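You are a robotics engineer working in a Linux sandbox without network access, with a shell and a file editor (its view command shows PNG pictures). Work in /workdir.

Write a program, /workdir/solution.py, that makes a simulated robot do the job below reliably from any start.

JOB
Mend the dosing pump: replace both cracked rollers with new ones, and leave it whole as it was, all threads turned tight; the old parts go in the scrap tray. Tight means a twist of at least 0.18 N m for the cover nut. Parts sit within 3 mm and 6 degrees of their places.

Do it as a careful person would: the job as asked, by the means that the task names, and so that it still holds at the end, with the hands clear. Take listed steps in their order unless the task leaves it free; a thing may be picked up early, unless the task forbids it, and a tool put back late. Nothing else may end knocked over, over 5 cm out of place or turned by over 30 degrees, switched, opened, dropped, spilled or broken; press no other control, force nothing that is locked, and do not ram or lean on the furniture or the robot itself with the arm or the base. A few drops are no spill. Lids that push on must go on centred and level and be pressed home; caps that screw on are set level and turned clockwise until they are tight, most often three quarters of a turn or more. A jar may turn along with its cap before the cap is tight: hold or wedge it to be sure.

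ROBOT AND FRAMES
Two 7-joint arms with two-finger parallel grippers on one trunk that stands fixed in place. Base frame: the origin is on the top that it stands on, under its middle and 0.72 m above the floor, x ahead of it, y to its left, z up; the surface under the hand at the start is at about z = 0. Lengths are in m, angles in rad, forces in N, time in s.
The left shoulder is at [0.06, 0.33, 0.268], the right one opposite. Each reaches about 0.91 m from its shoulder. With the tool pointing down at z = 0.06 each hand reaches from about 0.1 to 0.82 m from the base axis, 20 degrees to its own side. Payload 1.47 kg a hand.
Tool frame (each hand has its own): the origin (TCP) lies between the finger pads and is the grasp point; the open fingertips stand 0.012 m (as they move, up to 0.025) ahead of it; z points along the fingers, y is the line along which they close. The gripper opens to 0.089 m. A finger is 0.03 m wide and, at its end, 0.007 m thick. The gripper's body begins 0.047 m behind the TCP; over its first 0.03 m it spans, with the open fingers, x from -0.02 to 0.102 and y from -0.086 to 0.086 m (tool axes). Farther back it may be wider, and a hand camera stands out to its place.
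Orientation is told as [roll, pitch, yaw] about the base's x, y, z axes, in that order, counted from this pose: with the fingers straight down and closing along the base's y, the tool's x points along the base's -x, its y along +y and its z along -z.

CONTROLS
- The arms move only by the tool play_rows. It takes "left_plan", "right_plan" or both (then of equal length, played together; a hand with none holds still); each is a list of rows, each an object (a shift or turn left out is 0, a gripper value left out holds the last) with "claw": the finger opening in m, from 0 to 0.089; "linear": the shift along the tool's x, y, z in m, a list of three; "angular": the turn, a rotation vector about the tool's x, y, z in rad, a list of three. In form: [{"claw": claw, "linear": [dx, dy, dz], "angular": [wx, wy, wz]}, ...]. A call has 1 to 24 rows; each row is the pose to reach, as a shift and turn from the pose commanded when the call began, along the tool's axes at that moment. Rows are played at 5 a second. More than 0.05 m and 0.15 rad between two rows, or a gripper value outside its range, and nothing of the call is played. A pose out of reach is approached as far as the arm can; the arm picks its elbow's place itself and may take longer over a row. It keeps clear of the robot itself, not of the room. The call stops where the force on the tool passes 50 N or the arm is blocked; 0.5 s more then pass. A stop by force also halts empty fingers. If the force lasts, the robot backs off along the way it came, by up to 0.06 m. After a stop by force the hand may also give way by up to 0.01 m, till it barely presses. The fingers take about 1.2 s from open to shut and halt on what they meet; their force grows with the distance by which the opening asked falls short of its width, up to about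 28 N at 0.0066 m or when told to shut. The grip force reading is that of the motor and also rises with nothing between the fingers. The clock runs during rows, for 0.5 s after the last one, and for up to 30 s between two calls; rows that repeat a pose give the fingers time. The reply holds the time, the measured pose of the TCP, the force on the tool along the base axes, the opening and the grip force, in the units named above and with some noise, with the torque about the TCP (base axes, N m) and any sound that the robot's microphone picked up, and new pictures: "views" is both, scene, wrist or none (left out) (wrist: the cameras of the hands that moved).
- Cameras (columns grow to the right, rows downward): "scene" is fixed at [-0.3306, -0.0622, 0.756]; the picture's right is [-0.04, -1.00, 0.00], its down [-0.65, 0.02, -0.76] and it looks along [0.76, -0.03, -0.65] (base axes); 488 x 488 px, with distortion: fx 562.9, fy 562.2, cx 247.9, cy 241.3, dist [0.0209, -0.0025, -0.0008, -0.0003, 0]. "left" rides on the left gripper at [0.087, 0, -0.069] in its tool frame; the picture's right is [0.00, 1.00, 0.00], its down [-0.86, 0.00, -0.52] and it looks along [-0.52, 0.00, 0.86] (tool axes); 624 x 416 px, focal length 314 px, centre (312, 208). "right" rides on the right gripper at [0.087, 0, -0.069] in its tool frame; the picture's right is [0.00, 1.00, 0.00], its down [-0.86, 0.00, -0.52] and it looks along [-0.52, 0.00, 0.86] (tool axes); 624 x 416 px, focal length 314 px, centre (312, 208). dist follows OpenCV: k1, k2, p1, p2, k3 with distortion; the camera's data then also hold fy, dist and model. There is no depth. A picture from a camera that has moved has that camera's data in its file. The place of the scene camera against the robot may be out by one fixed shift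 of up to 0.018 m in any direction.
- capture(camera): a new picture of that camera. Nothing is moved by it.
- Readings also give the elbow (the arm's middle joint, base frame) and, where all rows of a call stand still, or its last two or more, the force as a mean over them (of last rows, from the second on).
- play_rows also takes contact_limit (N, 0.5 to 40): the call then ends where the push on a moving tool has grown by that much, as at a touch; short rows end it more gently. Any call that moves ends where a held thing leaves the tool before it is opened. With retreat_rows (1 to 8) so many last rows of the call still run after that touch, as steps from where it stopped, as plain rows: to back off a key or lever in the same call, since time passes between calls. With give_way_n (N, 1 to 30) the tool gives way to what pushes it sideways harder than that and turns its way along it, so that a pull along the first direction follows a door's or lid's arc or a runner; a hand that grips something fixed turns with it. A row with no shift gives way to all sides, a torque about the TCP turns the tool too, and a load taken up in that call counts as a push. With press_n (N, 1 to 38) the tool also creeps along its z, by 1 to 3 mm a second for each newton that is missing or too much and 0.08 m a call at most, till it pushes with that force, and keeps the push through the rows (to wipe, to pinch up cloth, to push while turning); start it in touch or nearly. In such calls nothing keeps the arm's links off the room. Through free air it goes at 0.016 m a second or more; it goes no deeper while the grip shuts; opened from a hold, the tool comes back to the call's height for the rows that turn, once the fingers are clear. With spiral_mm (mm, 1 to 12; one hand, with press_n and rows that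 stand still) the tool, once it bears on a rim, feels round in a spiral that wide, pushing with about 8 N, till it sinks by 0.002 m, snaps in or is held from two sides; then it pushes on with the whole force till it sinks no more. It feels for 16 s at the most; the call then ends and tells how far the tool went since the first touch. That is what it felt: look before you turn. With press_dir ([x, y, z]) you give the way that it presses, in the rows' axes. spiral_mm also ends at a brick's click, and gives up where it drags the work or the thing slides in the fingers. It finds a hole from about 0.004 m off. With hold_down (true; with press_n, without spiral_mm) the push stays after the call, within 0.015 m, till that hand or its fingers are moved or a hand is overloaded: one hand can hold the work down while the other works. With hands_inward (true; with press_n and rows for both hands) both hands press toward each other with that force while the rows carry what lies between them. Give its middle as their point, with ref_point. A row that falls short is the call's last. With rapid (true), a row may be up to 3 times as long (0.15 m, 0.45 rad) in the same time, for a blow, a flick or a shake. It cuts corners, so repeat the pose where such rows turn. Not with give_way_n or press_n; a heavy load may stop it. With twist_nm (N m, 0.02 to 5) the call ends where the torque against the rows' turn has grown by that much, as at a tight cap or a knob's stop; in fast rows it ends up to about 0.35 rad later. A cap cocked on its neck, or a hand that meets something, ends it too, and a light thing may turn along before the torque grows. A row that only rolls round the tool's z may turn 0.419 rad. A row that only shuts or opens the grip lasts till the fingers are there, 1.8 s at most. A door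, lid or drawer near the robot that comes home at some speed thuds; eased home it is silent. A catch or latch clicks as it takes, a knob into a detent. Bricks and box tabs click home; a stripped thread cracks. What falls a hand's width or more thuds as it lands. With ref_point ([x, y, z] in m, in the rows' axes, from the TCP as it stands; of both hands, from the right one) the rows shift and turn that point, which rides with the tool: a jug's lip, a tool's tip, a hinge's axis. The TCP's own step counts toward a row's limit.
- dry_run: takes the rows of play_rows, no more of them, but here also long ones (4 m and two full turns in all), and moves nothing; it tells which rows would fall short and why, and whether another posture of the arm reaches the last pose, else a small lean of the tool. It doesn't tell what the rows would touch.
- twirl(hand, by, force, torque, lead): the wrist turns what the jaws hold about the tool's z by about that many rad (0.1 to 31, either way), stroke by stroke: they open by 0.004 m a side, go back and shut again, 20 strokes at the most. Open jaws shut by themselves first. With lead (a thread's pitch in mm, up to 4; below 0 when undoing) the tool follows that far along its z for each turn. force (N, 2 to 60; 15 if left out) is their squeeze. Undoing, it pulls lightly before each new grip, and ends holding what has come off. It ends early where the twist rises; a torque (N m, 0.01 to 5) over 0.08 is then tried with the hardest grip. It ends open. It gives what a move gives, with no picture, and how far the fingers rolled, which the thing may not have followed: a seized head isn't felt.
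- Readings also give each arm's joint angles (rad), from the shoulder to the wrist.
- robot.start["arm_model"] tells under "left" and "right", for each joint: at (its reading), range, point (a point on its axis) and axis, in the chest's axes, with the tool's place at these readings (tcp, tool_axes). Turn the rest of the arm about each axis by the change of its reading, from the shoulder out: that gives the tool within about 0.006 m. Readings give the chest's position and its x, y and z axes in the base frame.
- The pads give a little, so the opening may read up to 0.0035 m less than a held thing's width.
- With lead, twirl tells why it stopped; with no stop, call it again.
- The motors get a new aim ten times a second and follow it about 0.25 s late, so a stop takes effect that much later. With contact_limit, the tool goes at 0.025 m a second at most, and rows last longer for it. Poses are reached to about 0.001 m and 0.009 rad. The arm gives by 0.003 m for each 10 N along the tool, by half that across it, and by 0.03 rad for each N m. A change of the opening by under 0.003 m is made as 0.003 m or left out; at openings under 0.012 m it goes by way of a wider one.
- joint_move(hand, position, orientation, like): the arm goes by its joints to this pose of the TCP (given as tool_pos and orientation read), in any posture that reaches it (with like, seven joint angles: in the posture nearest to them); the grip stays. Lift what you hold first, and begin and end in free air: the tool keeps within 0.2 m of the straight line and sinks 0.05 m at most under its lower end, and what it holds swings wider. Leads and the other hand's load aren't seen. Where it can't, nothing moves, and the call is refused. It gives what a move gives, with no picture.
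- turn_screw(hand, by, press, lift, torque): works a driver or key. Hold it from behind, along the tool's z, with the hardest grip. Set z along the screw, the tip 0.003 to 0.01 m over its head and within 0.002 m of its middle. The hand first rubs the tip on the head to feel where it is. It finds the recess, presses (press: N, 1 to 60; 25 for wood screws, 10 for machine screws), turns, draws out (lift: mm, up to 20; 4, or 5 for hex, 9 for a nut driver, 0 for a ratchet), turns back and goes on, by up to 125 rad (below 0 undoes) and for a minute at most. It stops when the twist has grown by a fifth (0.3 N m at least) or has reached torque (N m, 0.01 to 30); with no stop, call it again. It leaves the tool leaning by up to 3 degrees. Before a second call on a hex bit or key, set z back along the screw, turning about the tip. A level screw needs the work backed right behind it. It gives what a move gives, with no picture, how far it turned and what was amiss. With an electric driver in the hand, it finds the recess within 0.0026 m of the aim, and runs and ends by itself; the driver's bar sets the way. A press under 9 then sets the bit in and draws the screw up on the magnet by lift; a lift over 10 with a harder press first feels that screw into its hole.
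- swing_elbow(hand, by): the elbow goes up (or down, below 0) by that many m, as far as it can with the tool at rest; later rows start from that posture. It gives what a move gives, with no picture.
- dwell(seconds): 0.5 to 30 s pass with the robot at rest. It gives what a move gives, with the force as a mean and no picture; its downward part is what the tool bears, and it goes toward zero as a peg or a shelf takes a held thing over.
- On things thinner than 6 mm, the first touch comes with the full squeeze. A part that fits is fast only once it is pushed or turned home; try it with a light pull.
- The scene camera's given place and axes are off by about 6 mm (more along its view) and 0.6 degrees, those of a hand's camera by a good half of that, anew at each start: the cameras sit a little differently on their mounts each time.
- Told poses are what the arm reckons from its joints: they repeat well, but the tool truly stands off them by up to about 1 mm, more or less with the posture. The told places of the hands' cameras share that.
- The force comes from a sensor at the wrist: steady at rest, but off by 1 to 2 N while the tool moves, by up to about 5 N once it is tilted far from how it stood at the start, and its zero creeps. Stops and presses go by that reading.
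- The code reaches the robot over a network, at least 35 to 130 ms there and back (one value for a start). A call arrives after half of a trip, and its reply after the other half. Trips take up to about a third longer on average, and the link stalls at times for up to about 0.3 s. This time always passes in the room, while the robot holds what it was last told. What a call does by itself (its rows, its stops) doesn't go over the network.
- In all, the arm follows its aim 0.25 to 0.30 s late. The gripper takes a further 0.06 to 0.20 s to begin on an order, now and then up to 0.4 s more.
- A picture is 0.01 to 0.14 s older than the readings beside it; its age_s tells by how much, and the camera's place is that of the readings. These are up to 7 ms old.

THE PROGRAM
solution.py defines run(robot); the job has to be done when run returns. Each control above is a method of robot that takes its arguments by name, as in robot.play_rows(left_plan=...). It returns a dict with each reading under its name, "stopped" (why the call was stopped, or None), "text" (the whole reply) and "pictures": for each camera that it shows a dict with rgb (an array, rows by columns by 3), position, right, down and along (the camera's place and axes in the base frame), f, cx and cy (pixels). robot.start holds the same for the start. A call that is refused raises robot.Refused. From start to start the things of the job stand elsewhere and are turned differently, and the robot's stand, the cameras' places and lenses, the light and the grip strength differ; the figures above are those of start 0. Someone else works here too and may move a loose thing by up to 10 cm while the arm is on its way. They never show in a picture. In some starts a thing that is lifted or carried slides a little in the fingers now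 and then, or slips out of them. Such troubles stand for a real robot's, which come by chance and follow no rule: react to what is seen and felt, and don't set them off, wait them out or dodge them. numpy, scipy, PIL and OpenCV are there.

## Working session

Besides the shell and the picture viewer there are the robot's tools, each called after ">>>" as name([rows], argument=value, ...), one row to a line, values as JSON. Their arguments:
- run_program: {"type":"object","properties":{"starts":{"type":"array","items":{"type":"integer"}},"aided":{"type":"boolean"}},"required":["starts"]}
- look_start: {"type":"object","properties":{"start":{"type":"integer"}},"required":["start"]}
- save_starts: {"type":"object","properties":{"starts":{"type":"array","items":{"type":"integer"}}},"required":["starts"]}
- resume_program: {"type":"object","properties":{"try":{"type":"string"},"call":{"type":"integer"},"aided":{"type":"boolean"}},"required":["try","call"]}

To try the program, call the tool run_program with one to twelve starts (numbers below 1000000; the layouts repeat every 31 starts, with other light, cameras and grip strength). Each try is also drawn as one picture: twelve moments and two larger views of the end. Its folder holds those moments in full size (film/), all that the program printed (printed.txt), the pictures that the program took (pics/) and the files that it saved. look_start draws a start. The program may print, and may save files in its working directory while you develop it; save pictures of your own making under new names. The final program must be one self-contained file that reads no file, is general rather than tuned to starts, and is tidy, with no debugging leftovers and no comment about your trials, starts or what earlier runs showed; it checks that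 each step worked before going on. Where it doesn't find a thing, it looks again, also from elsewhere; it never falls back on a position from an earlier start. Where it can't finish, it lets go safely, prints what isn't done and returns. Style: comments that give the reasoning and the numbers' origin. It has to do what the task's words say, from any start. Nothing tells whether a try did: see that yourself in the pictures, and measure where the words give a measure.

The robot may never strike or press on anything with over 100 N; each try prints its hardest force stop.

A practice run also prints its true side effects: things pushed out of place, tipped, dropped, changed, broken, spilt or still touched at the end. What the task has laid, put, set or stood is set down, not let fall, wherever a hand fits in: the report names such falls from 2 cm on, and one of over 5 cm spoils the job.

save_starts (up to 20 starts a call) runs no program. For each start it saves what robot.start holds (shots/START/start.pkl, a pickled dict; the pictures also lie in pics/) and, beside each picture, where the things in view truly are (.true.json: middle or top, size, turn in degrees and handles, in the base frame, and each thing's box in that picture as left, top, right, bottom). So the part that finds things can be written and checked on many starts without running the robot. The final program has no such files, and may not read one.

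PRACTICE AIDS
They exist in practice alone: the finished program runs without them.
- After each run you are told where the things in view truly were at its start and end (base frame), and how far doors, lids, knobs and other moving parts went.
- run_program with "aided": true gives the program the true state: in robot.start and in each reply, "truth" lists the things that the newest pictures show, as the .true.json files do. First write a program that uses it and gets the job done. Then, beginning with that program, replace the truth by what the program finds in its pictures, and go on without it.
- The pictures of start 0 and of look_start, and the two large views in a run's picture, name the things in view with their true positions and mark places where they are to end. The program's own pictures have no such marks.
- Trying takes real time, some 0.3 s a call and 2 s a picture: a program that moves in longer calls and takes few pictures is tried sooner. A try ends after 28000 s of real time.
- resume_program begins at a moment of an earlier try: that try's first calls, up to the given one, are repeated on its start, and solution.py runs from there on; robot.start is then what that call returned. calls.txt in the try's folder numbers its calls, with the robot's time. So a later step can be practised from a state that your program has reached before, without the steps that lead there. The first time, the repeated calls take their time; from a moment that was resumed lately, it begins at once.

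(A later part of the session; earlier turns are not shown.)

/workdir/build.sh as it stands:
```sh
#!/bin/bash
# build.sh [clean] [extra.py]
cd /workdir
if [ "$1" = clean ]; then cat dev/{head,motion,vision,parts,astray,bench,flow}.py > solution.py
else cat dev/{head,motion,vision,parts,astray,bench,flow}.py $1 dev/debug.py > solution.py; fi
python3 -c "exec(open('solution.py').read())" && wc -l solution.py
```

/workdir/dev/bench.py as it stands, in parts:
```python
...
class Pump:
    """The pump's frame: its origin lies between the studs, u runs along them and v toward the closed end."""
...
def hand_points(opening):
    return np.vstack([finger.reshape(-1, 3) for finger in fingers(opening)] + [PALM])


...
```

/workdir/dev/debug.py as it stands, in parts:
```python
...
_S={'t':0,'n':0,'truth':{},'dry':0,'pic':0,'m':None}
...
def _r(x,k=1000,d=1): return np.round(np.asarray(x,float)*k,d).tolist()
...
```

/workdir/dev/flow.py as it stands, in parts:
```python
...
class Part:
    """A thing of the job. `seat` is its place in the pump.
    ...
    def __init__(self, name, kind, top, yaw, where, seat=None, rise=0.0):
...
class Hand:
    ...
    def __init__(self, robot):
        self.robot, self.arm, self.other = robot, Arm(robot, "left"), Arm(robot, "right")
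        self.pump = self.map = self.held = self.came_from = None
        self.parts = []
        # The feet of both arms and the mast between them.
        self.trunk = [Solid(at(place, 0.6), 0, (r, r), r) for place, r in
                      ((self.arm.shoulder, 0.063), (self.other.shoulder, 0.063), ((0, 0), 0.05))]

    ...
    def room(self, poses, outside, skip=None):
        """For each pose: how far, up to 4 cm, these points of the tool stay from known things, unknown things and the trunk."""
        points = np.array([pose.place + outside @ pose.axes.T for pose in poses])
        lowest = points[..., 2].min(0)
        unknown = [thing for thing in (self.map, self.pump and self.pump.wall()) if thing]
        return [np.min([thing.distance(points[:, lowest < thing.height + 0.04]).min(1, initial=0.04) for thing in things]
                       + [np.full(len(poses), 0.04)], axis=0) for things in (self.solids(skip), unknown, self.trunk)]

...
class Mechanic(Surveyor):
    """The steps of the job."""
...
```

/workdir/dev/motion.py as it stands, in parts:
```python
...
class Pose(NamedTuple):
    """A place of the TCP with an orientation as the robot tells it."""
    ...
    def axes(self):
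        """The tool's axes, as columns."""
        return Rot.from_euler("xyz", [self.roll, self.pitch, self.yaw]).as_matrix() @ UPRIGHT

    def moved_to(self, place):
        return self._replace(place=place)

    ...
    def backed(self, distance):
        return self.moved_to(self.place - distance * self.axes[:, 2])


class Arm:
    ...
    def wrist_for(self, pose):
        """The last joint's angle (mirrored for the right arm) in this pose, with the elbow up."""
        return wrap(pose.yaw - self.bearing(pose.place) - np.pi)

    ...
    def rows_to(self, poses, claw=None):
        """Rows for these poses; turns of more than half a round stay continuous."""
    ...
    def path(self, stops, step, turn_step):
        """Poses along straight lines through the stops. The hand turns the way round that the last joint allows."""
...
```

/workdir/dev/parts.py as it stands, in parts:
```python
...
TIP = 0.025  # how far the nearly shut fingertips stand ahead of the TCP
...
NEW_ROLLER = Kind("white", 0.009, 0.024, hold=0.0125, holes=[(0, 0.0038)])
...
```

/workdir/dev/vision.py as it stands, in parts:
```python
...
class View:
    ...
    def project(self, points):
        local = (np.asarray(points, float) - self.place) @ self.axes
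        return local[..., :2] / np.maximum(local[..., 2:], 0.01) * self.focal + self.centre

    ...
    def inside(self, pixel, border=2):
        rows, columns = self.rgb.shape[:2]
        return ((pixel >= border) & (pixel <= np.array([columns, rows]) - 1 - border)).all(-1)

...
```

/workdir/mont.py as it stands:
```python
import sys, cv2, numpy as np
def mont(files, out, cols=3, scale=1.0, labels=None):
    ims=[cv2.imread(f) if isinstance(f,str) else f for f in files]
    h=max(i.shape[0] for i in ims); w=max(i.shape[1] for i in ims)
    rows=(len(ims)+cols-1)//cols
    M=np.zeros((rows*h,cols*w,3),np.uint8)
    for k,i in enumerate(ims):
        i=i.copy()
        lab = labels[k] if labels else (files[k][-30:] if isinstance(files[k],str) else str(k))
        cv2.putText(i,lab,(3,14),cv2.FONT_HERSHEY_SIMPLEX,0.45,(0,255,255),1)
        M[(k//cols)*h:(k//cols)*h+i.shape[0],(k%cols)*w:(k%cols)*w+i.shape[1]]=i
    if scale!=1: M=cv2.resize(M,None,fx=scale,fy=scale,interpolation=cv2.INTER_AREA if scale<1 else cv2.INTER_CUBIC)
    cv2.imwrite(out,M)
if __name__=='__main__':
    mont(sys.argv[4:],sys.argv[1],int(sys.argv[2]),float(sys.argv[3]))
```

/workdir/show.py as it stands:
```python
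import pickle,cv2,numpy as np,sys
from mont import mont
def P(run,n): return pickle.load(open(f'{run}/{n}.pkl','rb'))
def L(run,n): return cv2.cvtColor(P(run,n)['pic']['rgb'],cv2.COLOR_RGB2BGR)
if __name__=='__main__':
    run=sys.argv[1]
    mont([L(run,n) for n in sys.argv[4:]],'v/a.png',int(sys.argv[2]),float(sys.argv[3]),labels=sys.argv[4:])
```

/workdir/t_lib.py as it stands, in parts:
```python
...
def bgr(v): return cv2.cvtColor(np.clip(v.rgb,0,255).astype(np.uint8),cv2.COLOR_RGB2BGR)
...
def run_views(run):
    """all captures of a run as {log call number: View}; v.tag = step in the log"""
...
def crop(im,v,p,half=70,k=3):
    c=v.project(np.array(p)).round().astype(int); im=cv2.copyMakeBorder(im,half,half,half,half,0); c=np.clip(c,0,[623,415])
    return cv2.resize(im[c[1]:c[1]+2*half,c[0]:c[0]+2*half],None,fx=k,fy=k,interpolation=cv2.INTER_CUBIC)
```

View /workdir/runs/028_start218/film.png

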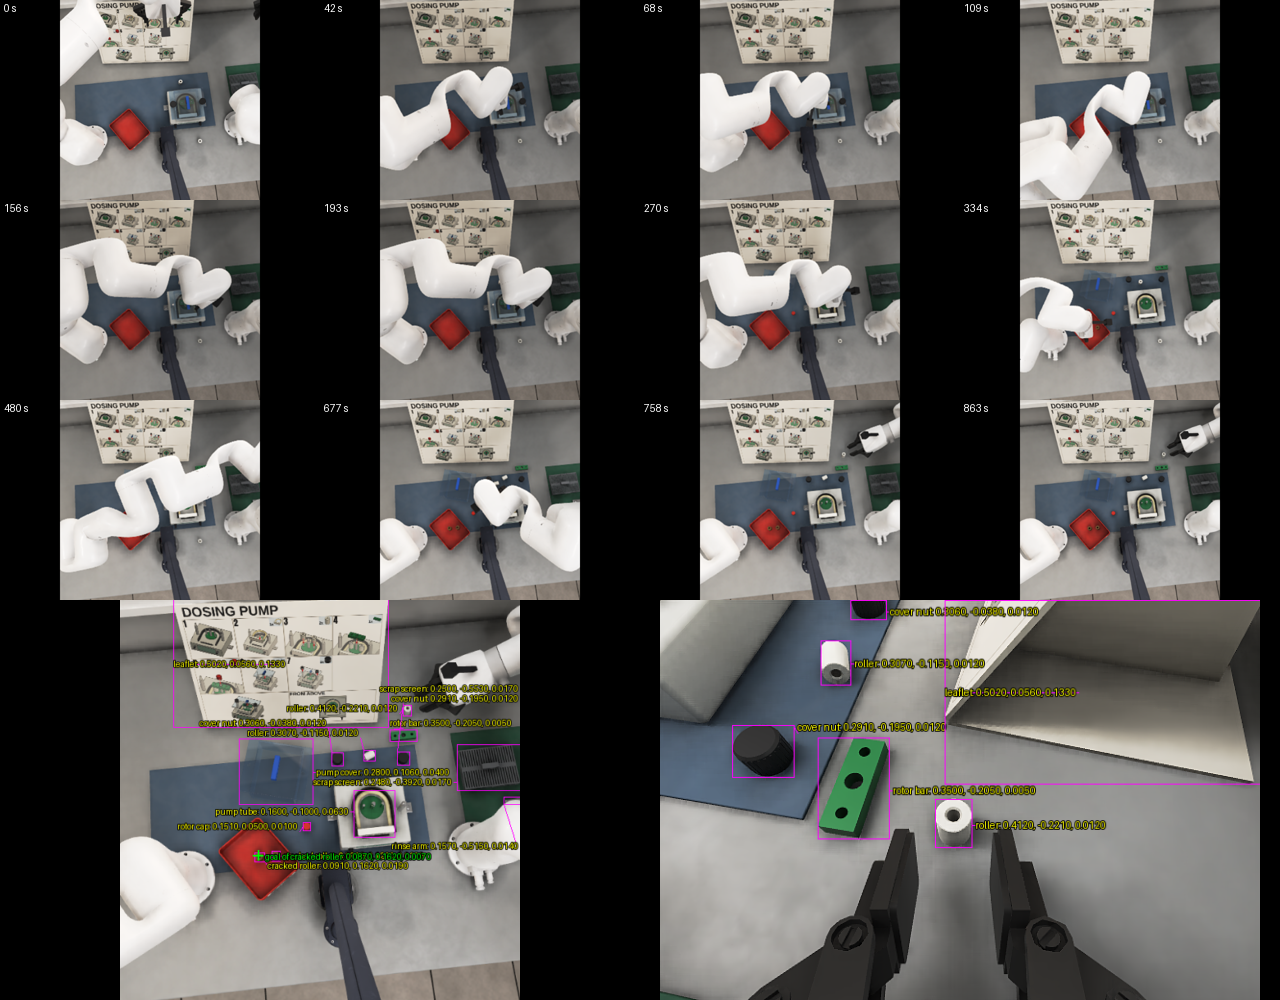

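```bash
cd /workdir && awk '/^\[332 /{f=1} f' runs/028_start218/log.txt | grep -v "pic {" | cut -c1-190 | awk '/ dry /{n++; if(n>1) next} !/ dry /{n=0} 1' | grep -v ranked | head -90
```

```text
[332 478s]   dry 21 t: row 7, 8, 9, 10, 11, 12, 13, 14, 15, 16, 17, 18, 19, 20, 21 (row 7: the arm would meet the other arm; short by 0.006 m and 0.07 rad; another posture of the arm r
[332 478s]  FAIL gather the fingers cannot get at the new roller
[332 478s] fetch new roller
[332 478s] park
[333 480s]    swing_elbow [2.105, 0.276, -2.941, 1.737, 0.052, 1.679, -0.052]
[333 480s]    swing_elbow {'hand': 'right', 'by': 0.15} None ['right hand out of reach, approached as far as the arm can: row 1'] p [329.1, -598.8, 429.8] F [0.7, -0.4, 0.1] w 0.0301
[335 482s]    joint_move [2.091, 0.283, -2.934, 1.744, 0.059, 1.674, -0.061]
[335 482s]   park -> ('right', [328.3, -599.0, 429.8], [2.091, 0.283, -2.934, 1.744, 0.059, 1.674, -0.061])
[335 482s] search new roller
[336 482s]   dry 11 : row 1, 2, 3, 4, 5, 6, 7, 8, 9, 10, 11 (row 1: the arm would meet the other arm; short by 0.046 m and 0.0 rad; another posture of the arm reaches the last pose)
[341 487s]   approach -> ([221.0, -381.0, 300.0], 57, 0.45, 0.0, 'room', [40.0, 40.0, 40.0], 'q', [1.4, 0.8, -0.3, 0.9, 0.6, 1.3, -1.0])
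[342 487s]   suspects -> [([160.0, -584.0, 39.0], (1.43)), ([285.0, -657.0, 3.0], (1.4)), ([159.0, -482.0, 31.0], (1.18)), ([160.0, -534.0, 45.0], (1.11))]
[344 501s]   approach -> ([185.0, -437.0, 180.0], 60, 0.45, 0.0, 'room', [40.0, 16.0, 27.0], 'q', [1.5, 1.0, -0.3, 0.8, 0.6, 1.1, -1.0])
[345 501s]   examine -> (2, [156.0, -486.0, 10.0], 'tilt', 73, 'merit', (1.12), 'err [153.1, -341.0, -14.1] tilt 0 dyaw 88')
[345 501s]   search -> ('astray', [156.3, -474.6, 15.7])
[345 501s] gather new roller
[345 501s]  FAIL gather the fingers cannot get at the new roller
[345 501s] park
[346 505s]    play_rows {} None ['left hand out of reach, approached as far as the arm can: row 2 (row 2: the arm would meet the other arm; short by 0.044 m and 0.052 rad)'] p [181.7, -411.5
[347 506s]    play_rows {} None ['left hand out of reach, approached as far as the arm can: row 1 (row 1: the arm would meet the other arm; short by 0.042 m and 0.052 rad)'] p [181.0, -411.5
[348 507s]    play_rows {} None ['left hand out of reach, approached as far as the arm can: row 1 (row 1: the arm would meet the other arm; short by 0.042 m and 0.052 rad)'] p [181.0, -411.6
[349 508s]    play_rows {} None ['left hand out of reach, approached as far as the arm can: row 1 (row 1: the arm would meet the other arm; short by 0.042 m and 0.052 rad)'] p [181.0, -411.5
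The left arm could not be put quite out of the way.
[349 508s]   park -> ('left', [181.0, -411.5, 209.1], [1.503, 0.883, -0.337, 0.927, 0.595, 1.122, -0.972])
[350 508s] REFUSED joint_move it found no way there; nothing moved
Trying again: it found no way there; nothing moved
[350 508s] gather new roller
[351 510s]    swing_elbow [2.091, 0.283, -2.934, 1.744, 0.059, 1.674, -0.063]
[351 510s]    swing_elbow {'hand': 'right', 'by': 0.15} None ['right hand out of reach, approached as far as the arm can: row 1'] p [328.3, -599.0, 429.8] F [0.7, -0.3, 0.3] w 0.0301
[352 512s]    swing_elbow [2.091, 0.283, -2.934, 1.744, 0.059, 1.674, -0.063]
[352 512s]    swing_elbow {'hand': 'right', 'by': 0.15} None ['right hand out of reach, approached as far as the arm can: row 1'] p [328.2, -599.0, 429.8] F [0.8, -0.2, 0.2] w 0.0301
[352 512s]  FAIL gather the fingers cannot get at the new roller
[352 512s] fetch new roller
[352 512s] park
[353 513s]    swing_elbow [2.091, 0.283, -2.934, 1.744, 0.059, 1.674, -0.063]
[353 513s]    swing_elbow {'hand': 'right', 'by': 0.15} None ['right hand out of reach, approached as far as the arm can: row 1'] p [328.2, -599.0, 429.8] F [0.7, 0.0, 0.2] w 0.0301
[355 515s]    joint_move [2.077, 0.283, -2.92, 1.742, 0.061, 1.677, -0.056]
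[355 515s]   park -> ('right', [328.6, -598.2, 429.7], [2.077, 0.283, -2.92, 1.742, 0.061, 1.677, -0.056])
[355 515s] search new roller
[356 515s]   dry 11 : row 1, 2, 3, 4, 5, 6, 7, 8, 9, 10, 11 (row 1: the arm would meet the other arm; short by 0.047 m and 0.0 rad; another posture of the arm reaches the last pose)
[361 520s]   approach -> ([224.0, -380.0, 300.0], 57, 0.45, 0.0, 'room', [40.0, 40.0, 40.0], 'q', [1.4, 0.8, -0.3, 0.9, 0.6, 1.3, -1.1])
[362 520s]   suspects -> [([157.0, -598.0, 14.0], (1.38)), ([286.0, -659.0, 1.0], (1.38)), ([91.0, -414.0, 9.0], (1.14)), ([157.0, -452.0, 12.0], (1.02))]
[363 520s]   dry 12 : row 4, 5, 6, 7, 8, 9, 10, 11, 12 (row 4: the arm would meet the other arm; short by 0.006 m and 0.035 rad; no clear posture reaches the last pose from here)
[366 535s]   approach -> ([190.0, -284.0, 300.0], 0, 0.45, 0.0, 'room', [40.0, 40.0, 8.0], 'q', [1.3, 0.8, -0.2, 0.7, 0.6, 1.8, -1.9])
[367 535s]   suspects -> [([293.0, -677.0, -14.0], (1.62)), ([107.0, -657.0, 6.0], (1.55)), ([156.0, -459.0, 67.0], (1.27)), ([-6.0, -134.0, -8.0], (1.55))]
[368 535s]   dry 11 : row 10, 11 (row 10: the arm would meet the other arm; short by 0.028 m and 0.0 rad; another posture of the arm reaches the last pose)
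[370 535s]   dry 14 : row 3, 4, 5, 6, 7, 8, 9, 10, 11, 12, 13, 14 (row 3: the arm would meet the other arm; short by 0.013 m and 0.052 rad; another posture of the arm reaches the last 
[391 556s]   approach -> ([42.0, -151.0, 71.0], -20, 0.45, 0.0, 'room', [21.0, 40.0, 31.0], 'q', [1.6, 0.4, -0.1, 2.0, 0.5, 1.0, -2.4])
[392 556s]   examine -> (2, [3.0, -145.0, 8.0], 'tilt', 1, 'merit', (1.28), 'err [0.2, 0.3, -16.2] tilt 0 dyaw 88')
[392 556s]   search -> ('bench', [3.0, -144.8, 25.5])
[392 556s] pick_up new roller
[394 563s]   approach -> ([3.0, -145.0, 38.0], 80, 0.0, 0.0, 'room', [31.0, 40.0, 31.0], 'q', [2.1, 0.3, -0.4, 2.2, 0.2, 0.7, -0.2])
[395 563s]   recognise -> (True, [2.3, -145.6, 24.0], 'err [-0.7, -0.6, -0.0] tilt 0 dyaw 88')
[397 566s]   lower -> (0.6, 'F', [0.4, -0.4, -0.2])
[398 566s]   seen shows [-0.2, -5.2, 0.0] 0.14 err [-34.7, -62.6, -0.0] tilt 0 dyaw 88
[401 572s]   approach -> ([2.0, -146.0, 36.0], 80, 0.0, 0.0, 'room', [30.0, 40.0, 31.0], 'q', [2.1, 0.3, -0.4, 2.2, 0.2, 0.7, -0.2])
[402 572s]   recognise -> (True, [37.1, -83.2, 24.0], 'err [0.1, -0.2, -0.0] tilt 0 dyaw 88')
[404 577s]   approach -> ([33.0, -91.0, 35.0], 60, -0.35, 0.0, 'room', [17.0, 40.0, 12.0], 'q', [2.1, 0.4, -0.4, 2.0, -0.0, 1.1, -0.4])
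[405 577s]   seen recognise [-0.4, -0.7, 0.0] 0.78 err [0.1, -0.2, -0.0] tilt 0 dyaw 88
[405 577s]   recognise -> (True, [36.7, -83.9, 24.0], 'err [-0.3, -0.9, -0.0] tilt 0 dyaw 88')
[407 580s]   lower -> (-0.2, 'F', [1.4, -0.8, 0.3])
[408 580s]   seen shows [0.5, 0.4, 0.0] 0.86 err [-0.3, -0.9, -0.0] tilt 0 dyaw 88
[409 582s]   close_on -> ([-4.6, 0.0, 13.2], 'err [-0.3, -0.9, -0.0] tilt 0 dyaw 88', 0.0179)
[410 583s] lay_aside new roller
[410 583s]   free_spots -> [([235.0, -250.0], 0), ([275.0, -140.0], 0), ([310.0, -140.0], 0)]
[412 589s]    play_rows {} stopped in row 16 (left hand): the held thing left the tool; the commanded pose is now the measured one ['heard: thud'] p [312.9, -156.6, 155.2] F [1.5, -0.1, -0.6
[412 589s]  FAIL lay_aside the new roller slipped out of the fingers
[412 589s] park
[413 594s]   park -> ('left', [327.9, 599.1, 430.8], [1.009, -0.946, -0.866, 1.66, -0.775, 2.061, 0.307])
[414 598s]    joint_move [-0.752, -0.278, -0.026, 1.745, -0.007, 1.672, 0.005]
[414 598s] search new roller
[415 598s]   dry 16 t: row 11, 12 (row 11: the arm is stretched; short by 0.019 m and 0.209 rad; another posture of the arm reaches the last pose)
[418 610s]   approach -> ([403.0, -157.0, 300.0], -29, 0.45, 0.0, 'room', [40.0, -17.0, 40.0], 'q', [-0.1, -0.1, 0.3, 1.9, 0.3, 1.6, -2.4])
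[419 610s]   suspects -> [([303.0, -115.0, 11.0], (1.74)), ([277.0, -71.0, 8.0], (1.75)), ([151.0, -451.0, 11.0], (1.06)), ([116.0, -351.0, 70.0], (0.98))]
[422 646s]   approach -> ([230.0, 50.0, 360.0], 0, 0.45, 0.0, 'room', [40.0, 40.0, 40.0], 'q', [0.4, -0.0, 0.6, 1.7, 0.4, 1.7, -2.2])
[423 646s]   suspects -> [([309.0, -125.0, -2.0], (1.58)), ([292.0, -95.0, -47.0], (1.42)), ([168.0, -11.0, -11.0], (1.19)), ([144.0, -145.0, 88.0], (0.95))]
[425 655s]   approach -> ([301.0, -102.0, 47.0], -40, 0, 0.0, 'room', [11.0, 40.0, 40.0], 'q', [0.0, -0.1, 0.8, 2.7, 0.1, 0.5, -1.8])
[427 656s]    swing_elbow [0.01, -0.093, 0.773, 2.738, 0.138, 0.471, -1.78]
[427 656s]    swing_elbow {'hand': 'right', 'by': 0.15} None ['right hand out of reach, approached as far as the arm can: row 1'] p [301.9, -101.4, 46.8] F [1.1, -0.5, 0.4] w 0.04
[429 662s]   approach -> ([281.0, -91.0, 47.0], 160, 0, 0.0, 'room', [10.0, 40.0, 40.0], 'q', [-0.5, -0.4, 1.4, 2.7, 0.8, 0.6, 0.6])
[431 664s]    swing_elbow [0.009, -0.129, 0.857, 2.761, 0.213, 0.476, 1.016]
[431 664s]    swing_elbow {'hand': 'right', 'by': 0.15} None ['right hand out of reach, approached as far as the arm can: row 1'] p [280.7, -90.9, 46.3] F [0.5, -0.5, -0.5] w 0.04
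[433 668s]   approach -> ([301.0, -79.0, 110.0], -120, 0, 0.0, 'room', [40.0, 40.0, 40.0], 'q', [0.3, -0.2, 0.5, 2.6, 0.2, 0.7, -0.4])
[434 668s]   examine -> (3, [281.0, -73.0, 6.0], 'tilt', 79, 'merit', (1.02), 'err [-1.3, -1.2, -16.7] tilt 90 dyaw -59')
[436 672s]   approach -> ([171.0, 6.0, 146.0], -100, 0, 0.0, 'room', [28.0, 40.0, 40.0], 'q', [0.6, -0.3, 0.7, 2.6, 0.3, 0.9, -0.4])
[439 677s]   approach -> ([162.0, -1.0, 82.0], 120, 0, 0.0, 'room', [6.0, 40.0, 40.0], 'q', [-0.0, -0.6, 1.4, 2.6, 0.8, 0.8, 1.7])
[441 679s]    swing_elbow [0.735, -0.171, 0.553, 2.679, 0.155, 0.611, 2.204]
[441 679s]    swing_elbow {'hand': 'right', 'by': 0.15} None ['right hand out of reach, approached as far as the arm can: row 1'] p [162.8, -1.1, 82.0] F [0.4, -0.5, -0.1] w 0.04
[444 689s]   approach -> ([179.0, -7.0, 82.0], 20, 0, 0.0, 'room', [2.0, 40.0, 25.0], 'q', [1.5, -0.2, -0.3, 2.7, -0.1, 0.6, -2.2])
[445 689s]   examine -> (3, [168.0, -4.0, 15.0], 'tilt', 66, 'merit', (0.53), 'err [-113.7, 68.3, -8.3] tilt 90 dyaw -59')
```

```bash
cd /workdir && grep -n "survey ->" runs/028_start238/log.txt | cut -c1-400; awk '/pick_up new roller/{f=1} f' runs/028_start238/log.txt | grep -v "pic {" | cut -c1-190 | awk '/ dry /{n++; if(n>2) next} !/ dry /{n=0} 1' | head -64
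```

```text
22:[21 35s]   survey -> [([139.0, 186.0, 33.0], 'err [-3.4, 2.0, 0.0] tilt 0 dyaw -0'), ([188.0, 70.0, 27.0], 'err [-2.3, 0.4, 0.0] tilt 0 dyaw -54'), ([75.0, -254.0, 27.0], 'err [-1.3, 0.1, 0.0] tilt 0 dyaw 13')]
[192 357s] pick_up new roller
[192 357s]   ranked 271 of 468 2.4 s
[194 363s]   approach -> ([188.0, 70.0, 40.0], 110, 0.0, 0.0, 'room', [17.0, 40.0, 40.0], 'q', [1.6, -0.4, -0.5, 2.8, -0.3, 0.7, 0.1])
[195 363s]   recognise -> (True, [190.0, 71.2, 27.0], 'err [-0.0, 1.2, -0.0] tilt 0 dyaw -54')
[197 366s]   lower -> (-0.3, 'F', [0.5, 0.3, -0.1])
[198 366s]   seen shows [-0.2, 0.3, 0.0] 0.94 err [-0.0, 1.2, -0.0] tilt 0 dyaw -54
[199 367s]   close_on -> ([0.1, -0.0, 12.3], 'err [-0.0, 1.2, -0.0] tilt 0 dyaw -54', 0.018)
[200 369s] put_in new roller
[202 372s]   approach -> ([172.0, -129.0, 89.0], 90, 0.0, 0.0, 'room', [-6.0, 40.0, 40.0], 'q', [1.8, 0.2, -0.5, 2.2, 0.1, 0.8, -0.3])
[203 372s]   seen check_grip [-0.3, 0.9, 0.0] 1.0 err [0.3, 0.5, -0.4] tilt 0 dyaw -35
[204 375s]    play_rows {'contact_limit': 4} stopped in row 9 (left hand): the force on the tool changed by as much as w [] p [171.8, -129.1, 89.2] F [0.6, 0.6, 0.4] w 0.018
[204 375s]   lower -> (1.9, 'F', [0.6, 0.6, 0.4])
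[207 378s]   seen shows [0.2, -0.2, 0.0] 0.79 err [-0.4, 1.1, 0.0] tilt 0 dyaw -35
[207 378s] pick_up new roller
[207 378s]   ranked 0 of 468 2.4 s
[207 378s]   ranked 5 of 468 2.4 s
[208 378s]   dry 13 : row 9, 10, 11, 12, 13 (row 9: the arm would meet the robot's body; short by 0.007 m and 0.052 rad; no clear posture reaches the last pose from here)
[209 378s]   dry 12 : row 12 (row 12: the arm would meet the robot's body; short by 0.044 m and 0.0 rad; no clear posture reaches the last pose from here)
[212 378s]  FAIL pick_up the left arm has no way there
[212 378s] fetch new roller
[212 378s] park
[213 389s]   park -> ('left', [329.2, 597.8, 428.9], [1.101, -1.031, -0.829, 1.653, -0.848, 2.136, 0.531])
[214 394s]    joint_move [-0.757, -0.276, -0.023, 1.747, -0.007, 1.672, 0.009]
[214 394s] search new roller
[217 403s]   approach -> ([316.0, -216.0, 300.0], 0, 0.45, 0.0, 'room', [40.0, 40.0, 40.0], 'q', [0.4, -0.3, -0.1, 2.1, 0.1, 1.8, -2.8])
[218 403s]   suspects -> [([71.0, -263.0, 26.0], (1.25)), ([153.0, -494.0, 15.0], (1.42)), ([66.0, -265.0, 20.0], (1.18)), ([138.0, -219.0, 134.0], (1.18))]
[218 403s]   ranked 4 of 72 0.1 s
[219 403s]   dry 14 t: row 11, 12, 13, 14 (row 11: the arm would meet the robot's body; short by 0.005 m and 0.0 rad; no clear posture reaches the last pose from here; it does with the
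[220 403s]   dry 12 t: row 11, 12 (row 11: the arm would meet the robot's body; short by 0.02 m and 0.0 rad; no clear posture reaches the last pose from here; it does with the tool tur
[222 403s]   ranked 55 of 72 0.1 s
[224 417s]   approach -> ([127.0, -539.0, 164.0], -120, 0.45, 0.0, 'room', [40.0, 39.0, 40.0], 'q', [-0.6, -0.8, -0.9, 2.7, -0.2, 1.3, -2.1])
[225 417s]   ranked 0 of 0 0.0 s
[226 418s]    swing_elbow [-1.086, -0.538, -0.41, 2.688, 0.077, 1.309, -2.485]
[226 418s]    swing_elbow {'hand': 'right', 'by': 0.15} None ['right hand out of reach, approached as far as the arm can: row 1'] p [126.2, -538.8, 163.8] F [-0.2, 0.5, 0.2] w 0.0399
[226 418s]   examine -> (2, [151.0, -497.0, 10.0], 'tilt', 67, 'merit', (1.09), 'err [75.3, -243.1, -17.2] tilt 0 dyaw 13')
[226 418s]   ranked 20 of 72 0.1 s
[228 424s]   approach -> ([190.0, -219.0, 213.0], 0, 0.45, 0.0, 'room', [40.0, 40.0, 40.0], 'q', [0.2, -0.7, 0.2, 2.7, 0.3, 1.6, -2.9])
[229 424s]   ranked 0 of 0 0.0 s
[229 424s]   examine -> (2, [96.0, -222.0, 52.0], 'tilt', 84, 'merit', (0.81), 'err [20.0, 31.9, 24.7] tilt 0 dyaw 13')
[229 424s]   search -> ('astray', [151.8, -508.1, 17.6])
[229 424s] gather new roller
[229 424s]   ranked 0 of 235 1.4 s
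[229 424s]   ranked 0 of 235 1.4 s
[229 424s]  FAIL gather the fingers cannot get at the new roller
[229 424s] park
[231 436s]    joint_move [2.117, 0.281, -2.95, 1.742, 0.049, 1.674, -0.052]
[231 436s]   park -> ('right', [328.8, -599.0, 429.8], [2.117, 0.281, -2.95, 1.742, 0.049, 1.674, -0.052])
[231 436s]  FAIL fetch the fingers cannot get at the new roller
Trying again: the fingers cannot get at the new roller
[231 436s] gather new roller
[231 436s]   ranked 0 of 235 1.4 s
[232 440s]    swing_elbow [-0.571, -0.279, -0.166, 1.744, -0.047, 1.674, -0.253]
[232 440s]    swing_elbow {'hand': 'left', 'by': 0.15} None ['left hand out of reach, approached as far as the arm can: row 1'] p [330.0, 597.5, 429.3] F [0.7, 0.4, 0.1] w 0.0308
[232 440s]   ranked 0 of 235 1.5 s
[232 440s]  FAIL gather the fingers cannot get at the new roller
[232 440s] fetch new roller
[232 440s] park
[233 444s]   park -> ('left', [328.1, 600.3, 429.2], [-0.576, -0.276, -0.169, 1.74, -0.047, 1.676, -0.209])
[234 448s]    joint_move [-0.756, -0.274, -0.024, 1.742, -0.007, 1.672, 0.005]
[234 448s] search new roller
[237 454s]   approach -> ([260.0, -526.0, 300.0], 0, 0.45, 0.0, 'room', [40.0, 40.0, 40.0], 'q', [-1.2, -0.5, 0.6, 2.2, -0.1, 1.7, 2.4])
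[238 454s]   suspects -> [([103.0, -714.0, 17.0], (1.63)), ([277.0, -707.0, 31.0], (1.51)), ([150.0, -667.0, -2.0], (1.31)), ([58.0, -405.0, 98.0], (1.28))]
[238 454s]   ranked 72 of 72 0.1 s
[240 467s]   approach -> ([112.0, -721.0, 110.0], -40, 0, 0.0, 'room', [40.0, 40.0, 40.0], 'q', [-1.5, -0.1, 0.1, 2.5, 0.0, 0.7, 2.4])
```

```bash
cd /workdir && awk '/^\[418 /{f=1} f' runs/028_start218/log.txt | grep -v "pic {" | cut -c1-190 | head -16; echo ...; awk '/^\[445 /{f=1} f' runs/028_start218/log.txt | grep -v "pic {" | cut -c1-170 | awk '/ dry /{n++; if(n>1) next} !/ dry /{n=0} 1' | tail -32; echo; grep -l "slipped out" runs/0{1[6-9],2[0-478]}_*/log.txt | wc -l; ls -d runs/0{1[6-9],2[0-478]}_* | wc -l; grep -h "left the tool" runs/028*/log.txt | cut -c1-220
```

```text
[418 610s]   approach -> ([403.0, -157.0, 300.0], -29, 0.45, 0.0, 'room', [40.0, -17.0, 40.0], 'q', [-0.1, -0.1, 0.3, 1.9, 0.3, 1.6, -2.4])
[419 610s]   suspects -> [([303.0, -115.0, 11.0], (1.74)), ([277.0, -71.0, 8.0], (1.75)), ([151.0, -451.0, 11.0], (1.06)), ([116.0, -351.0, 70.0], (0.98))]
[419 610s]   ranked 72 of 72 0.1 s
[419 610s]   ranked 70 of 72 0.1 s
[419 610s]   ranked 22 of 72 0.1 s
[422 646s]   approach -> ([230.0, 50.0, 360.0], 0, 0.45, 0.0, 'room', [40.0, 40.0, 40.0], 'q', [0.4, -0.0, 0.6, 1.7, 0.4, 1.7, -2.2])
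[423 646s]   suspects -> [([309.0, -125.0, -2.0], (1.58)), ([292.0, -95.0, -47.0], (1.42)), ([168.0, -11.0, -11.0], (1.19)), ([144.0, -145.0, 88.0], (0.95))]
[423 646s]   ranked 61 of 72 0.2 s
[425 655s]   approach -> ([301.0, -102.0, 47.0], -40, 0, 0.0, 'room', [11.0, 40.0, 40.0], 'q', [0.0, -0.1, 0.8, 2.7, 0.1, 0.5, -1.8])
[426 655s]   ranked 22 of 22 0.1 s
[427 656s]    swing_elbow [0.01, -0.093, 0.773, 2.738, 0.138, 0.471, -1.78]
[427 656s]    swing_elbow {'hand': 'right', 'by': 0.15} None ['right hand out of reach, approached as far as the arm can: row 1'] p [301.9, -101.4, 46.8] F [1.1, -0.5, 0.4] w 0.04
[429 662s]   approach -> ([281.0, -91.0, 47.0], 160, 0, 0.0, 'room', [10.0, 40.0, 40.0], 'q', [-0.5, -0.4, 1.4, 2.7, 0.8, 0.6, 0.6])
[430 662s]   ranked 8 of 8 0.0 s
[431 664s]    swing_elbow [0.009, -0.129, 0.857, 2.761, 0.213, 0.476, 1.016]
[431 664s]    swing_elbow {'hand': 'right', 'by': 0.15} None ['right hand out of reach, approached as far as the arm can: row 1'] p [280.7, -90.9, 46.3] F [0.5, -0.5, -0.5] w 0.04
...
[474 785s]    swing_elbow {'hand': 'right', 'by': 0.15} None ['right hand out of reach, approached as far as the arm can: row 1'] p [421.3, -266.9, 50.7] F [1.5, -1.2, -0
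[475 791s]    swing_elbow [2.564, -0.916, -2.904, 1.833, -2.447, -1.141, 0.482]
[475 791s]    swing_elbow {'hand': 'right', 'by': 0.15} None ['right hand out of reach, approached as far as the arm can: row 1'] p [421.3, -266.9, 50.7] F [1.4, -1.1, -0
[475 791s]  FAIL search the new roller is not to be seen
Trying again: the new roller is not to be seen
[475 791s] search new roller
[476 797s]    swing_elbow [2.564, -0.916, -2.904, 1.833, -2.447, -1.141, 0.482]
[476 797s]    swing_elbow {'hand': 'right', 'by': 0.15} None ['right hand out of reach, approached as far as the arm can: row 1'] p [421.3, -266.9, 50.7] F [1.4, -1.2, -0
[477 806s]    swing_elbow [2.564, -0.916, -2.904, 1.833, -2.447, -1.141, 0.482]
[477 806s]    swing_elbow {'hand': 'right', 'by': 0.15} None ['right hand out of reach, approached as far as the arm can: row 1'] p [421.3, -266.9, 50.7] F [1.3, -1.3, -0
[478 814s]    swing_elbow [2.564, -0.916, -2.904, 1.833, -2.447, -1.141, 0.482]
[478 814s]    swing_elbow {'hand': 'right', 'by': 0.15} None ['right hand out of reach, approached as far as the arm can: row 1'] p [421.3, -266.9, 50.7] F [1.4, -1.1, -0
[479 822s]    swing_elbow [2.564, -0.916, -2.904, 1.833, -2.447, -1.141, 0.482]
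[479 822s]    swing_elbow {'hand': 'right', 'by': 0.15} None ['right hand out of reach, approached as far as the arm can: row 1'] p [421.3, -266.9, 50.7] F [1.5, -1.3, -0
[480 829s]    swing_elbow [2.564, -0.916, -2.904, 1.833, -2.447, -1.141, 0.482]
[480 829s]    swing_elbow {'hand': 'right', 'by': 0.15} None ['right hand out of reach, approached as far as the arm can: row 1'] p [421.3, -266.9, 50.7] F [1.4, -1.2, -0
[481 837s]    swing_elbow [2.564, -0.916, -2.904, 1.833, -2.447, -1.141, 0.482]
[481 837s]    swing_elbow {'hand': 'right', 'by': 0.15} None ['right hand out of reach, approached as far as the arm can: row 1'] p [421.3, -266.9, 50.7] F [1.5, -1.4, -0
[482 844s]    swing_elbow [2.564, -0.916, -2.904, 1.833, -2.447, -1.141, 0.482]
[482 844s]    swing_elbow {'hand': 'right', 'by': 0.15} None ['right hand out of reach, approached as far as the arm can: row 1'] p [421.3, -266.9, 50.7] F [1.4, -1.3, -0
[483 850s]    swing_elbow [2.564, -0.916, -2.904, 1.833, -2.447, -1.141, 0.482]
[483 850s]    swing_elbow {'hand': 'right', 'by': 0.15} None ['right hand out of reach, approached as far as the arm can: row 1'] p [421.3, -266.9, 50.7] F [1.5, -1.6, -0
[484 856s]    swing_elbow [2.564, -0.916, -2.904, 1.833, -2.447, -1.141, 0.482]
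[484 856s]    swing_elbow {'hand': 'right', 'by': 0.15} None ['right hand out of reach, approached as far as the arm can: row 1'] p [421.3, -266.9, 50.7] F [1.4, -1.3, -0
[484 856s]  FAIL search the new roller is not to be seen
Stopped: the new roller is not to be seen
Not done: fit new roller, fit new roller, fit rotor bar, fit rotor cap, fit cover, fit nut, fit nut
[484 856s] leave
[485 863s]    swing_elbow [2.564, -0.916, -2.904, 1.833, -2.447, -1.141, 0.482]
[485 863s]    swing_elbow {'hand': 'right', 'by': 0.15} None ['right hand out of reach, approached as far as the arm can: row 1'] p [421.3, -266.9, 50.7] F [1.6, -1.3, -0
[485 863s]  FAIL leave the right arm has no way there
The hand could not be taken clear: the right arm has no way there

8
55
[412 589s]    play_rows {} stopped in row 16 (left hand): the held thing left the tool; the commanded pose is now the measured one ['heard: thud'] p [312.9, -156.6, 155.2] F [1.5, -0.1, -0.6] w 0.0
[62 122s]    play_rows {} stopped in row 8 (left hand): the held thing left the tool; the commanded pose is now the measured one ['heard: thud'] p [346.4, 48.7, 183.2] F [0.0, 0.3, 0.3] w 0.0
[371 727s]    play_rows {} stopped in row 24 (right hand): the held thing left the tool; the commanded pose is now the measured one [] p [279.3, -56.2, 220.4] F [-0.5, 0.7, 0.3] w 0.0
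[272 481s]    play_rows {} stopped in row 3 (left hand): the held thing left the tool; the commanded pose is now the measured one [] p [248.3, -266.1, 50.0] F [-0.2, 0.6, 0.0] w 0.0
```

```bash
cd /workdir && for s in 221 246; do awk '/left the tool/{f=22} f>0{print; f--}' <(grep -v "pic {" runs/028_start$s/log.txt | grep -v ranked) | cut -c1-180; echo ------; done; grep -B6 -A8 "cannot get to" runs/028_start222/log.txt | grep -v "pic {" | cut -c1-220 | head -24
```

```text
[62 122s]    play_rows {} stopped in row 8 (left hand): the held thing left the tool; the commanded pose is now the measured one ['heard: thud'] p [346.4, 48.7, 183.2] F [0.0, 0.3,
[62 122s]  FAIL lay_aside the nut slipped out of the fingers
Trying again: the nut slipped out of the fingers
[62 122s] search nut
[65 132s]   approach -> ([436.0, 49.0, 300.0], 0, 0.45, 0.0, 'room', [40.0, 40.0, 40.0], 'q', [0.6, 0.3, -0.0, 1.4, 0.2, 1.8, -2.6])
[66 132s]   suspects -> [([220.0, 10.0, 7.0], (1.74)), ([220.0, 10.0, 8.0], (1.74)), ([526.0, -334.0, 11.0], (1.2)), ([261.0, -59.0, 58.0], (0.85))]
[68 141s]   approach -> ([229.0, 7.0, 104.0], -20, 0, 0.0, 'room', [36.0, 40.0, 40.0], 'q', [0.9, -0.1, 0.2, 2.6, 0.0, 0.7, -2.4])
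[71 145s]   approach -> ([225.0, 19.0, 104.0], 60, 0, 0.0, 'room', [40.0, 40.0, 40.0], 'q', [0.7, -0.2, 0.4, 2.6, 0.1, 0.7, -1.1])
[74 149s]   approach -> ([212.0, 17.0, 104.0], 140, 0, 0.0, 'room', [40.0, 40.0, 40.0], 'q', [0.6, -0.2, 0.5, 2.6, 0.2, 0.7, 0.3])
[75 149s]   examine -> (3, [226.0, 11.0, 16.0], 'tilt', 88, 'merit', (1.74), 'err [-0.3, 0.0, -18.4] tilt 89 dyaw -24')
[75 149s]   search -> ('astray', [234.3, 8.2, 15.9])
[75 149s] gather nut
[77 152s]   approach -> ([228.0, 10.0, 32.0], 162, (-0.14), (0.0), 'room', [9.0, 40.0, 40.0], 'q', [0.5, 0.0, 0.5, 2.5, 0.1, 0.7, 0.6])
[78 155s]   lower -> (-0.1, 'F', [-0.3, 0.1, -0.2])
[79 156s]   close_on -> ([9.2, -0.0, 15.4], 'err [8.3, -2.8, -18.1] tilt 89 dyaw -24', 0.026)
[80 158s] lay_aside nut
[80 158s]   free_spots -> [([395.0, -150.0], 0), ([390.0, -185.0], 0), ([130.0, -150.0], 0)]
[82 166s]   approach -> ([116.0, -150.0, 26.0], -180, 1.0, 0.0, 'room', [36.0, 40.0, 40.0], 'q', [1.4, 0.7, 0.6, 1.9, -1.3, 1.5, 2.7])
[83 168s]    play_rows {'contact_limit': 3} stopped in row 6 (left hand): the force on the tool changed by as much as w [] p [109.0, -150.3, 26.9] F [0.8, 0.8, 0.9] w 0.026
[83 168s]   lower -> (8.6, 'F', [0.8, 0.8, 0.9])
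[85 170s] search nut
[86 170s]   dry 22 : row 7, 8, 9, 10, 11, 12, 13, 14, 15, 16, 17, 18, 19, 20, 21, 22 (row 7: the arm would meet the robot's body; short by 0.008 m and 0.157 rad; another posture of
------
[272 481s]    play_rows {} stopped in row 3 (left hand): the held thing left the tool; the commanded pose is now the measured one [] p [248.3, -266.1, 50.0] F [-0.2, 0.6, 0.0] w 0.
[272 481s]  FAIL pick_up the rotor cap slipped out of the fingers
Trying again: the rotor cap slipped out of the fingers
[272 481s] search rotor cap
[275 488s]   approach -> ([315.0, -217.0, 300.0], 0, 0.45, 0.0, 'room', [40.0, 40.0, 40.0], 'q', [0.8, 0.8, 0.6, 0.7, -0.0, 1.9, -1.9])
[276 488s]   suspects -> [([246.0, -269.0, -5.0], (1.7)), ([246.0, -269.0, -5.0], (1.7)), ([221.0, 100.0, 69.0], (0.78)), ([231.0, 101.0, 73.0], (0.74))]
[278 492s]   approach -> ([257.0, -269.0, 89.0], 0, 0, 0.0, 'room', [19.0, 40.0, 34.0], 'q', [0.9, 0.7, 0.4, 1.5, -0.3, 1.0, -1.7])
[281 496s]   approach -> ([248.0, -257.0, 89.0], 80, 0, 0.0, 'room', [16.0, 40.0, 40.0], 'q', [1.1, 0.6, 0.2, 1.6, -0.1, 1.0, -0.4])
[284 500s]   approach -> ([234.0, -269.0, 89.0], -180, 0, 0.0, 'room', [18.0, 40.0, 40.0], 'q', [1.4, 0.7, -0.1, 1.5, 0.1, 1.0, 1.2])
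[285 500s]   examine -> (3, [247.0, -266.0, 8.0], 'tilt', 2, 'merit', (1.68), 'err [-0.9, -0.9, -8.5] tilt 0 dyaw 16')
[285 500s]   search -> ('bench', [247.1, -266.1, 14.5])
[285 500s] pick_up rotor cap
[287 505s]   approach -> ([247.0, -266.0, 28.0], 130, 0.0, 0.0, 'room', [17.0, 40.0, 40.0], 'q', [1.3, 0.7, 0.0, 1.5, -0.0, 0.9, 0.4])
[288 505s]   recognise -> (True, [247.2, -266.1, 16.0], 'err [-0.8, -1.1, 0.0] tilt 0 dyaw 16')
[290 508s]   lower -> (-0.5, 'F', [0.1, 0.7, 0.4])
[291 508s]   seen shows [0.1, -0.3, 0.0] 0.9 err [-0.8, -1.1, 0.0] tilt 0 dyaw 16
[292 510s]   close_on -> ([0.3, -0.0, 13.5], 'err [-0.8, -1.1, 0.0] tilt 0 dyaw 16', 0.0177)
[293 511s] put_in rotor cap
[295 514s]   approach -> ([172.0, -150.0, 115.0], 90, 0.0, 0.0, 'room', [3.0, 40.0, 40.0], 'q', [1.2, 0.2, 0.2, 2.1, -0.0, 0.9, -0.2])
[296 514s]   seen check_grip [-1.0, -0.6, 0.0] 0.82 err [0.2, -0.9, 0.2] tilt 0 dyaw 56
[297 516s]    play_rows {'contact_limit': 4} stopped in row 5 (left hand): the force on the tool changed by as much as w [] p [171.8, -150.4, 119.1] F [0.3, 1.2, -0.2] w 0.0177
[298 517s]    play_rows {'contact_limit': 6} stopped in row 2 (left hand): the force on the tool changed by as much as w [] p [171.9, -150.1, 115.4] F [-0.1, 1.6, 0.8] w 0.0177
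------
[155 328s] scrap cracked roller
[155 328s]   ranked 48 of 180 0.7 s
[157 333s]   approach -> ([109.0, -142.0, 43.0], -150, 0.0, 0.0, 'room', [24.0, 40.0, 40.0], 'q', [0.8, -1.1, 0.5, 3.0, 0.5, 1.3, 0.4])
[158 333s]   seen scrap [0.3, 0.0, 0.0] 0.82 err [-1.0, -0.5, 0.0] tilt 0 dyaw 1
[160 336s]    play_rows {'contact_limit': 3} None ["right hand out of reach, approached as far as the arm can: row 2 (row 2: the arm would meet the robot's body; short by 0.007 m and 0.0 rad)"] p [108.5, -142.3, 75.7] F 
[160 336s]  FAIL scrap the right arm cannot get to [ 0.109 -0.142  0.038]
Trying again: the right arm cannot get to [ 0.109 -0.142  0.038]
[160 336s] scrap cracked roller
[160 336s]   ranked 48 of 180 0.7 s
[161 336s]   dry 11 t: row 11 (row 11: the arm would meet the robot's body; short by 0.034 m and 0.0 rad; another posture of the arm reaches the last pose)
[162 336s]   dry 9 t: row 9 (row 9: the arm would meet the robot's body; short by 0.034 m and 0.0 rad; another posture of the arm reaches the last pose)
[163 336s]   dry 13 t: row 13 (row 13: the arm would meet the robot's body; short by 0.033 m and 0.0 rad; another posture of the arm reaches the last pose)
[164 336s]   dry 11 t: row 10 (row 10: the arm would meet the robot's body; short by 0.018 m and 0.0 rad; another posture of the arm reaches the last pose)
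[165 336s]   dry 15 t: row 14 (row 14: the arm would meet the robot's body; short by 0.02 m and 0.0 rad; another posture of the arm reaches the last pose)
[166 336s]   dry 20 t: row 20 (row 20: the arm would meet the robot's body; short by 0.034 m and 0.0 rad; another posture of the arm reaches the last pose)
```

```bash
cd /workdir && sed -n '200,214p' runs/028_start238/calls.txt | cut -c1-200; awk '/^\[207 /{f=1} f' runs/028_start238/log.txt | grep " dry " | head -5 | cut -c1-260; cat dev/e7.py; ls runs/028_start238/pics | sed -n '28,36p'; python3 - <<'EOF'
from t_lib import *
pump,V=run_views('028_start238')
ims=[]
for n,v in V.items():
    p=np.array([0.076,-0.254,0.015])
    if v.inside(v.project(p),30) and np.linalg.norm(v.place-p)<0.33 and n<230:
        ims.append(crop(bgr(v),v,p,80,2)); print(n,v.tag,np.linalg.norm(v.place-p).round(2))
mont(ims[:8],'v/a.png',4,1)
EOF
```

```text
200 368.6 s play_rows
201 368.7 s dry_run
202 372.3 s play_rows
203 372.4 s capture
204 375.2 s play_rows
205 376.5 s play_rows
206 377.7 s play_rows
207 377.8 s capture
208 382.8 s dry_run
209 382.9 s dry_run
210 383.0 s dry_run
211 383.1 s dry_run
212 383.2 s dry_run
213 389.4 s play_rows
214 393.6 s joint_move
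[208 378s]   dry 13 : row 9, 10, 11, 12, 13 (row 9: the arm would meet the robot's body; short by 0.007 m and 0.052 rad; no clear posture reaches the last pose from here)
[209 378s]   dry 12 : row 12 (row 12: the arm would meet the robot's body; short by 0.044 m and 0.0 rad; no clear posture reaches the last pose from here)
[210 378s]   dry 15 : row 6, 7, 8, 9, 10, 11, 12, 13, 14, 15 (row 6: the arm would meet the other arm; short by 0.021 m and 0.262 rad; no clear posture reaches the last pose from here)
[211 378s]   dry 11 : row 7, 8, 9, 10, 11 (row 7: the arm would meet the other arm; short by 0.03 m and 0.209 rad; no clear posture reaches the last pose from here)
[212 378s]   dry 12 : row 11, 12 (row 11: the arm would meet the robot's body; short by 0.046 m and 0.0 rad; no clear posture reaches the last pose from here)
import pickle,os
def run(robot):
    L,R=Arm(robot,'left'),Arm(robot,'right'); _S['m']=type('M',(),{'arm':L})
    print(os.getcwd(), os.path.exists('/workdir/dev/e7.py'))
    L.move([0.36,0.0,0.33],yaw=0.0)
    R.move([0.36,-0.30,0.42],yaw=np.pi/2,pitch=-1.03)
    out=[]
    for yaw,w in ((np.pi/2,0.027),(np.pi/2,0.045),(0,0.027),(-np.pi/2,0.018),(-np.pi/2,0.08)):
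        L.move([0.36,0.0,0.33],yaw=yaw,claw=w); L.grip(w)
        p=robot.capture(camera='right')['pictures']['right']
        out.append((p,L.pos,L.axes,L.width))
    pickle.dump(out,open('hand.pkl','wb'))
GUARD_N,GUARD_S=60,300
1021_right.png
1024_right.json
1024_right.png
1027_right.json
1027_right.png
1031_right.json
1031_right.png
1035_right.json
1035_right.png
14 measure_pump 0.31
229 search new roller 0.31
```

View /workdir/v/a.png

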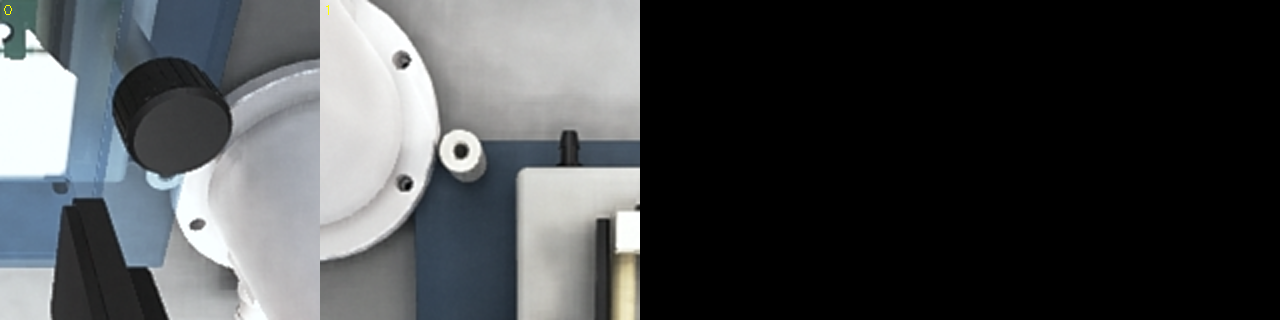

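```bash
cd /workdir && cat > dev/e8.py <<'EOF'
import pickle
def run(robot):
    m=Mechanic.__new__(Mechanic); _S['m']=m
    robot.start.setdefault('arm_model',{s:{'point':[[0.06,0.33*k,0]]} for s,k in (('left',1),('right',-1))})
    Mechanic.__init__(m,robot); m.pump=Pump((0.162,-0.15),-np.pi/2); arm=m.arm
    part=Part('new roller',NEW_ROLLER,(0.076,-0.254,0.027),0,'bench')
    out=[]; C=[]
    for yaw in np.radians(range(0,360,10)):
        for pitch in np.arange(-0.65,1.3,0.15):
            for roll in (0,-0.2,0.2,-0.4,0.4):
                for shift in (0,-0.008,0.008):
                    for depth in (0.007,0.012):
                        p=Pose(None,yaw,pitch,roll); ax=p.axes
                        tip=part.top-[0,0,depth]-shift*ax[:,0]
                        C.append((p.moved_to(tip-TIP*ax[:,2]),shift,depth))
    H=hand_points(0.018+0.008)
    C=[c for c in C if np.linalg.norm(c[0].backed(0.12).place[:2]-m.other.shoulder)>0.1 and (c[0].place[2]+H@c[0].axes[2]).min()>0.0035]
    K=[]
    for i in range(0,len(C),300):
        known,_,trunk=m.room([c[0] for c in C[i:i+300]],H,part)[:3]
        K+=[(c,k,t) for c,k,t in zip(C[i:i+300],known,trunk) if k>0.0005 and t>-0.014]
    print(len(C),len(K))
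    K=[K[i] for i in np.random.RandomState(0).permutation(len(K))[:600]]
    for (p,shift,depth),k,t in K:
        if abs(arm.wrist_for(p))>3.0: continue
        poses=arm.path([p.backed(0.08),p],0.06,0.5)[-24:]
        txt=robot._r.dry_run(left_plan=arm.rows_to(poses))['text']
        out.append((tuple(p.place),p.yaw,p.pitch,p.roll,shift,depth,k,t,len(poses),txt))
    pickle.dump(out,open('dry.pkl','wb'))
GUARD_N,GUARD_S=60,500
EOF
./build.sh dev/e8.py
```

```text
1987 solution.py
```

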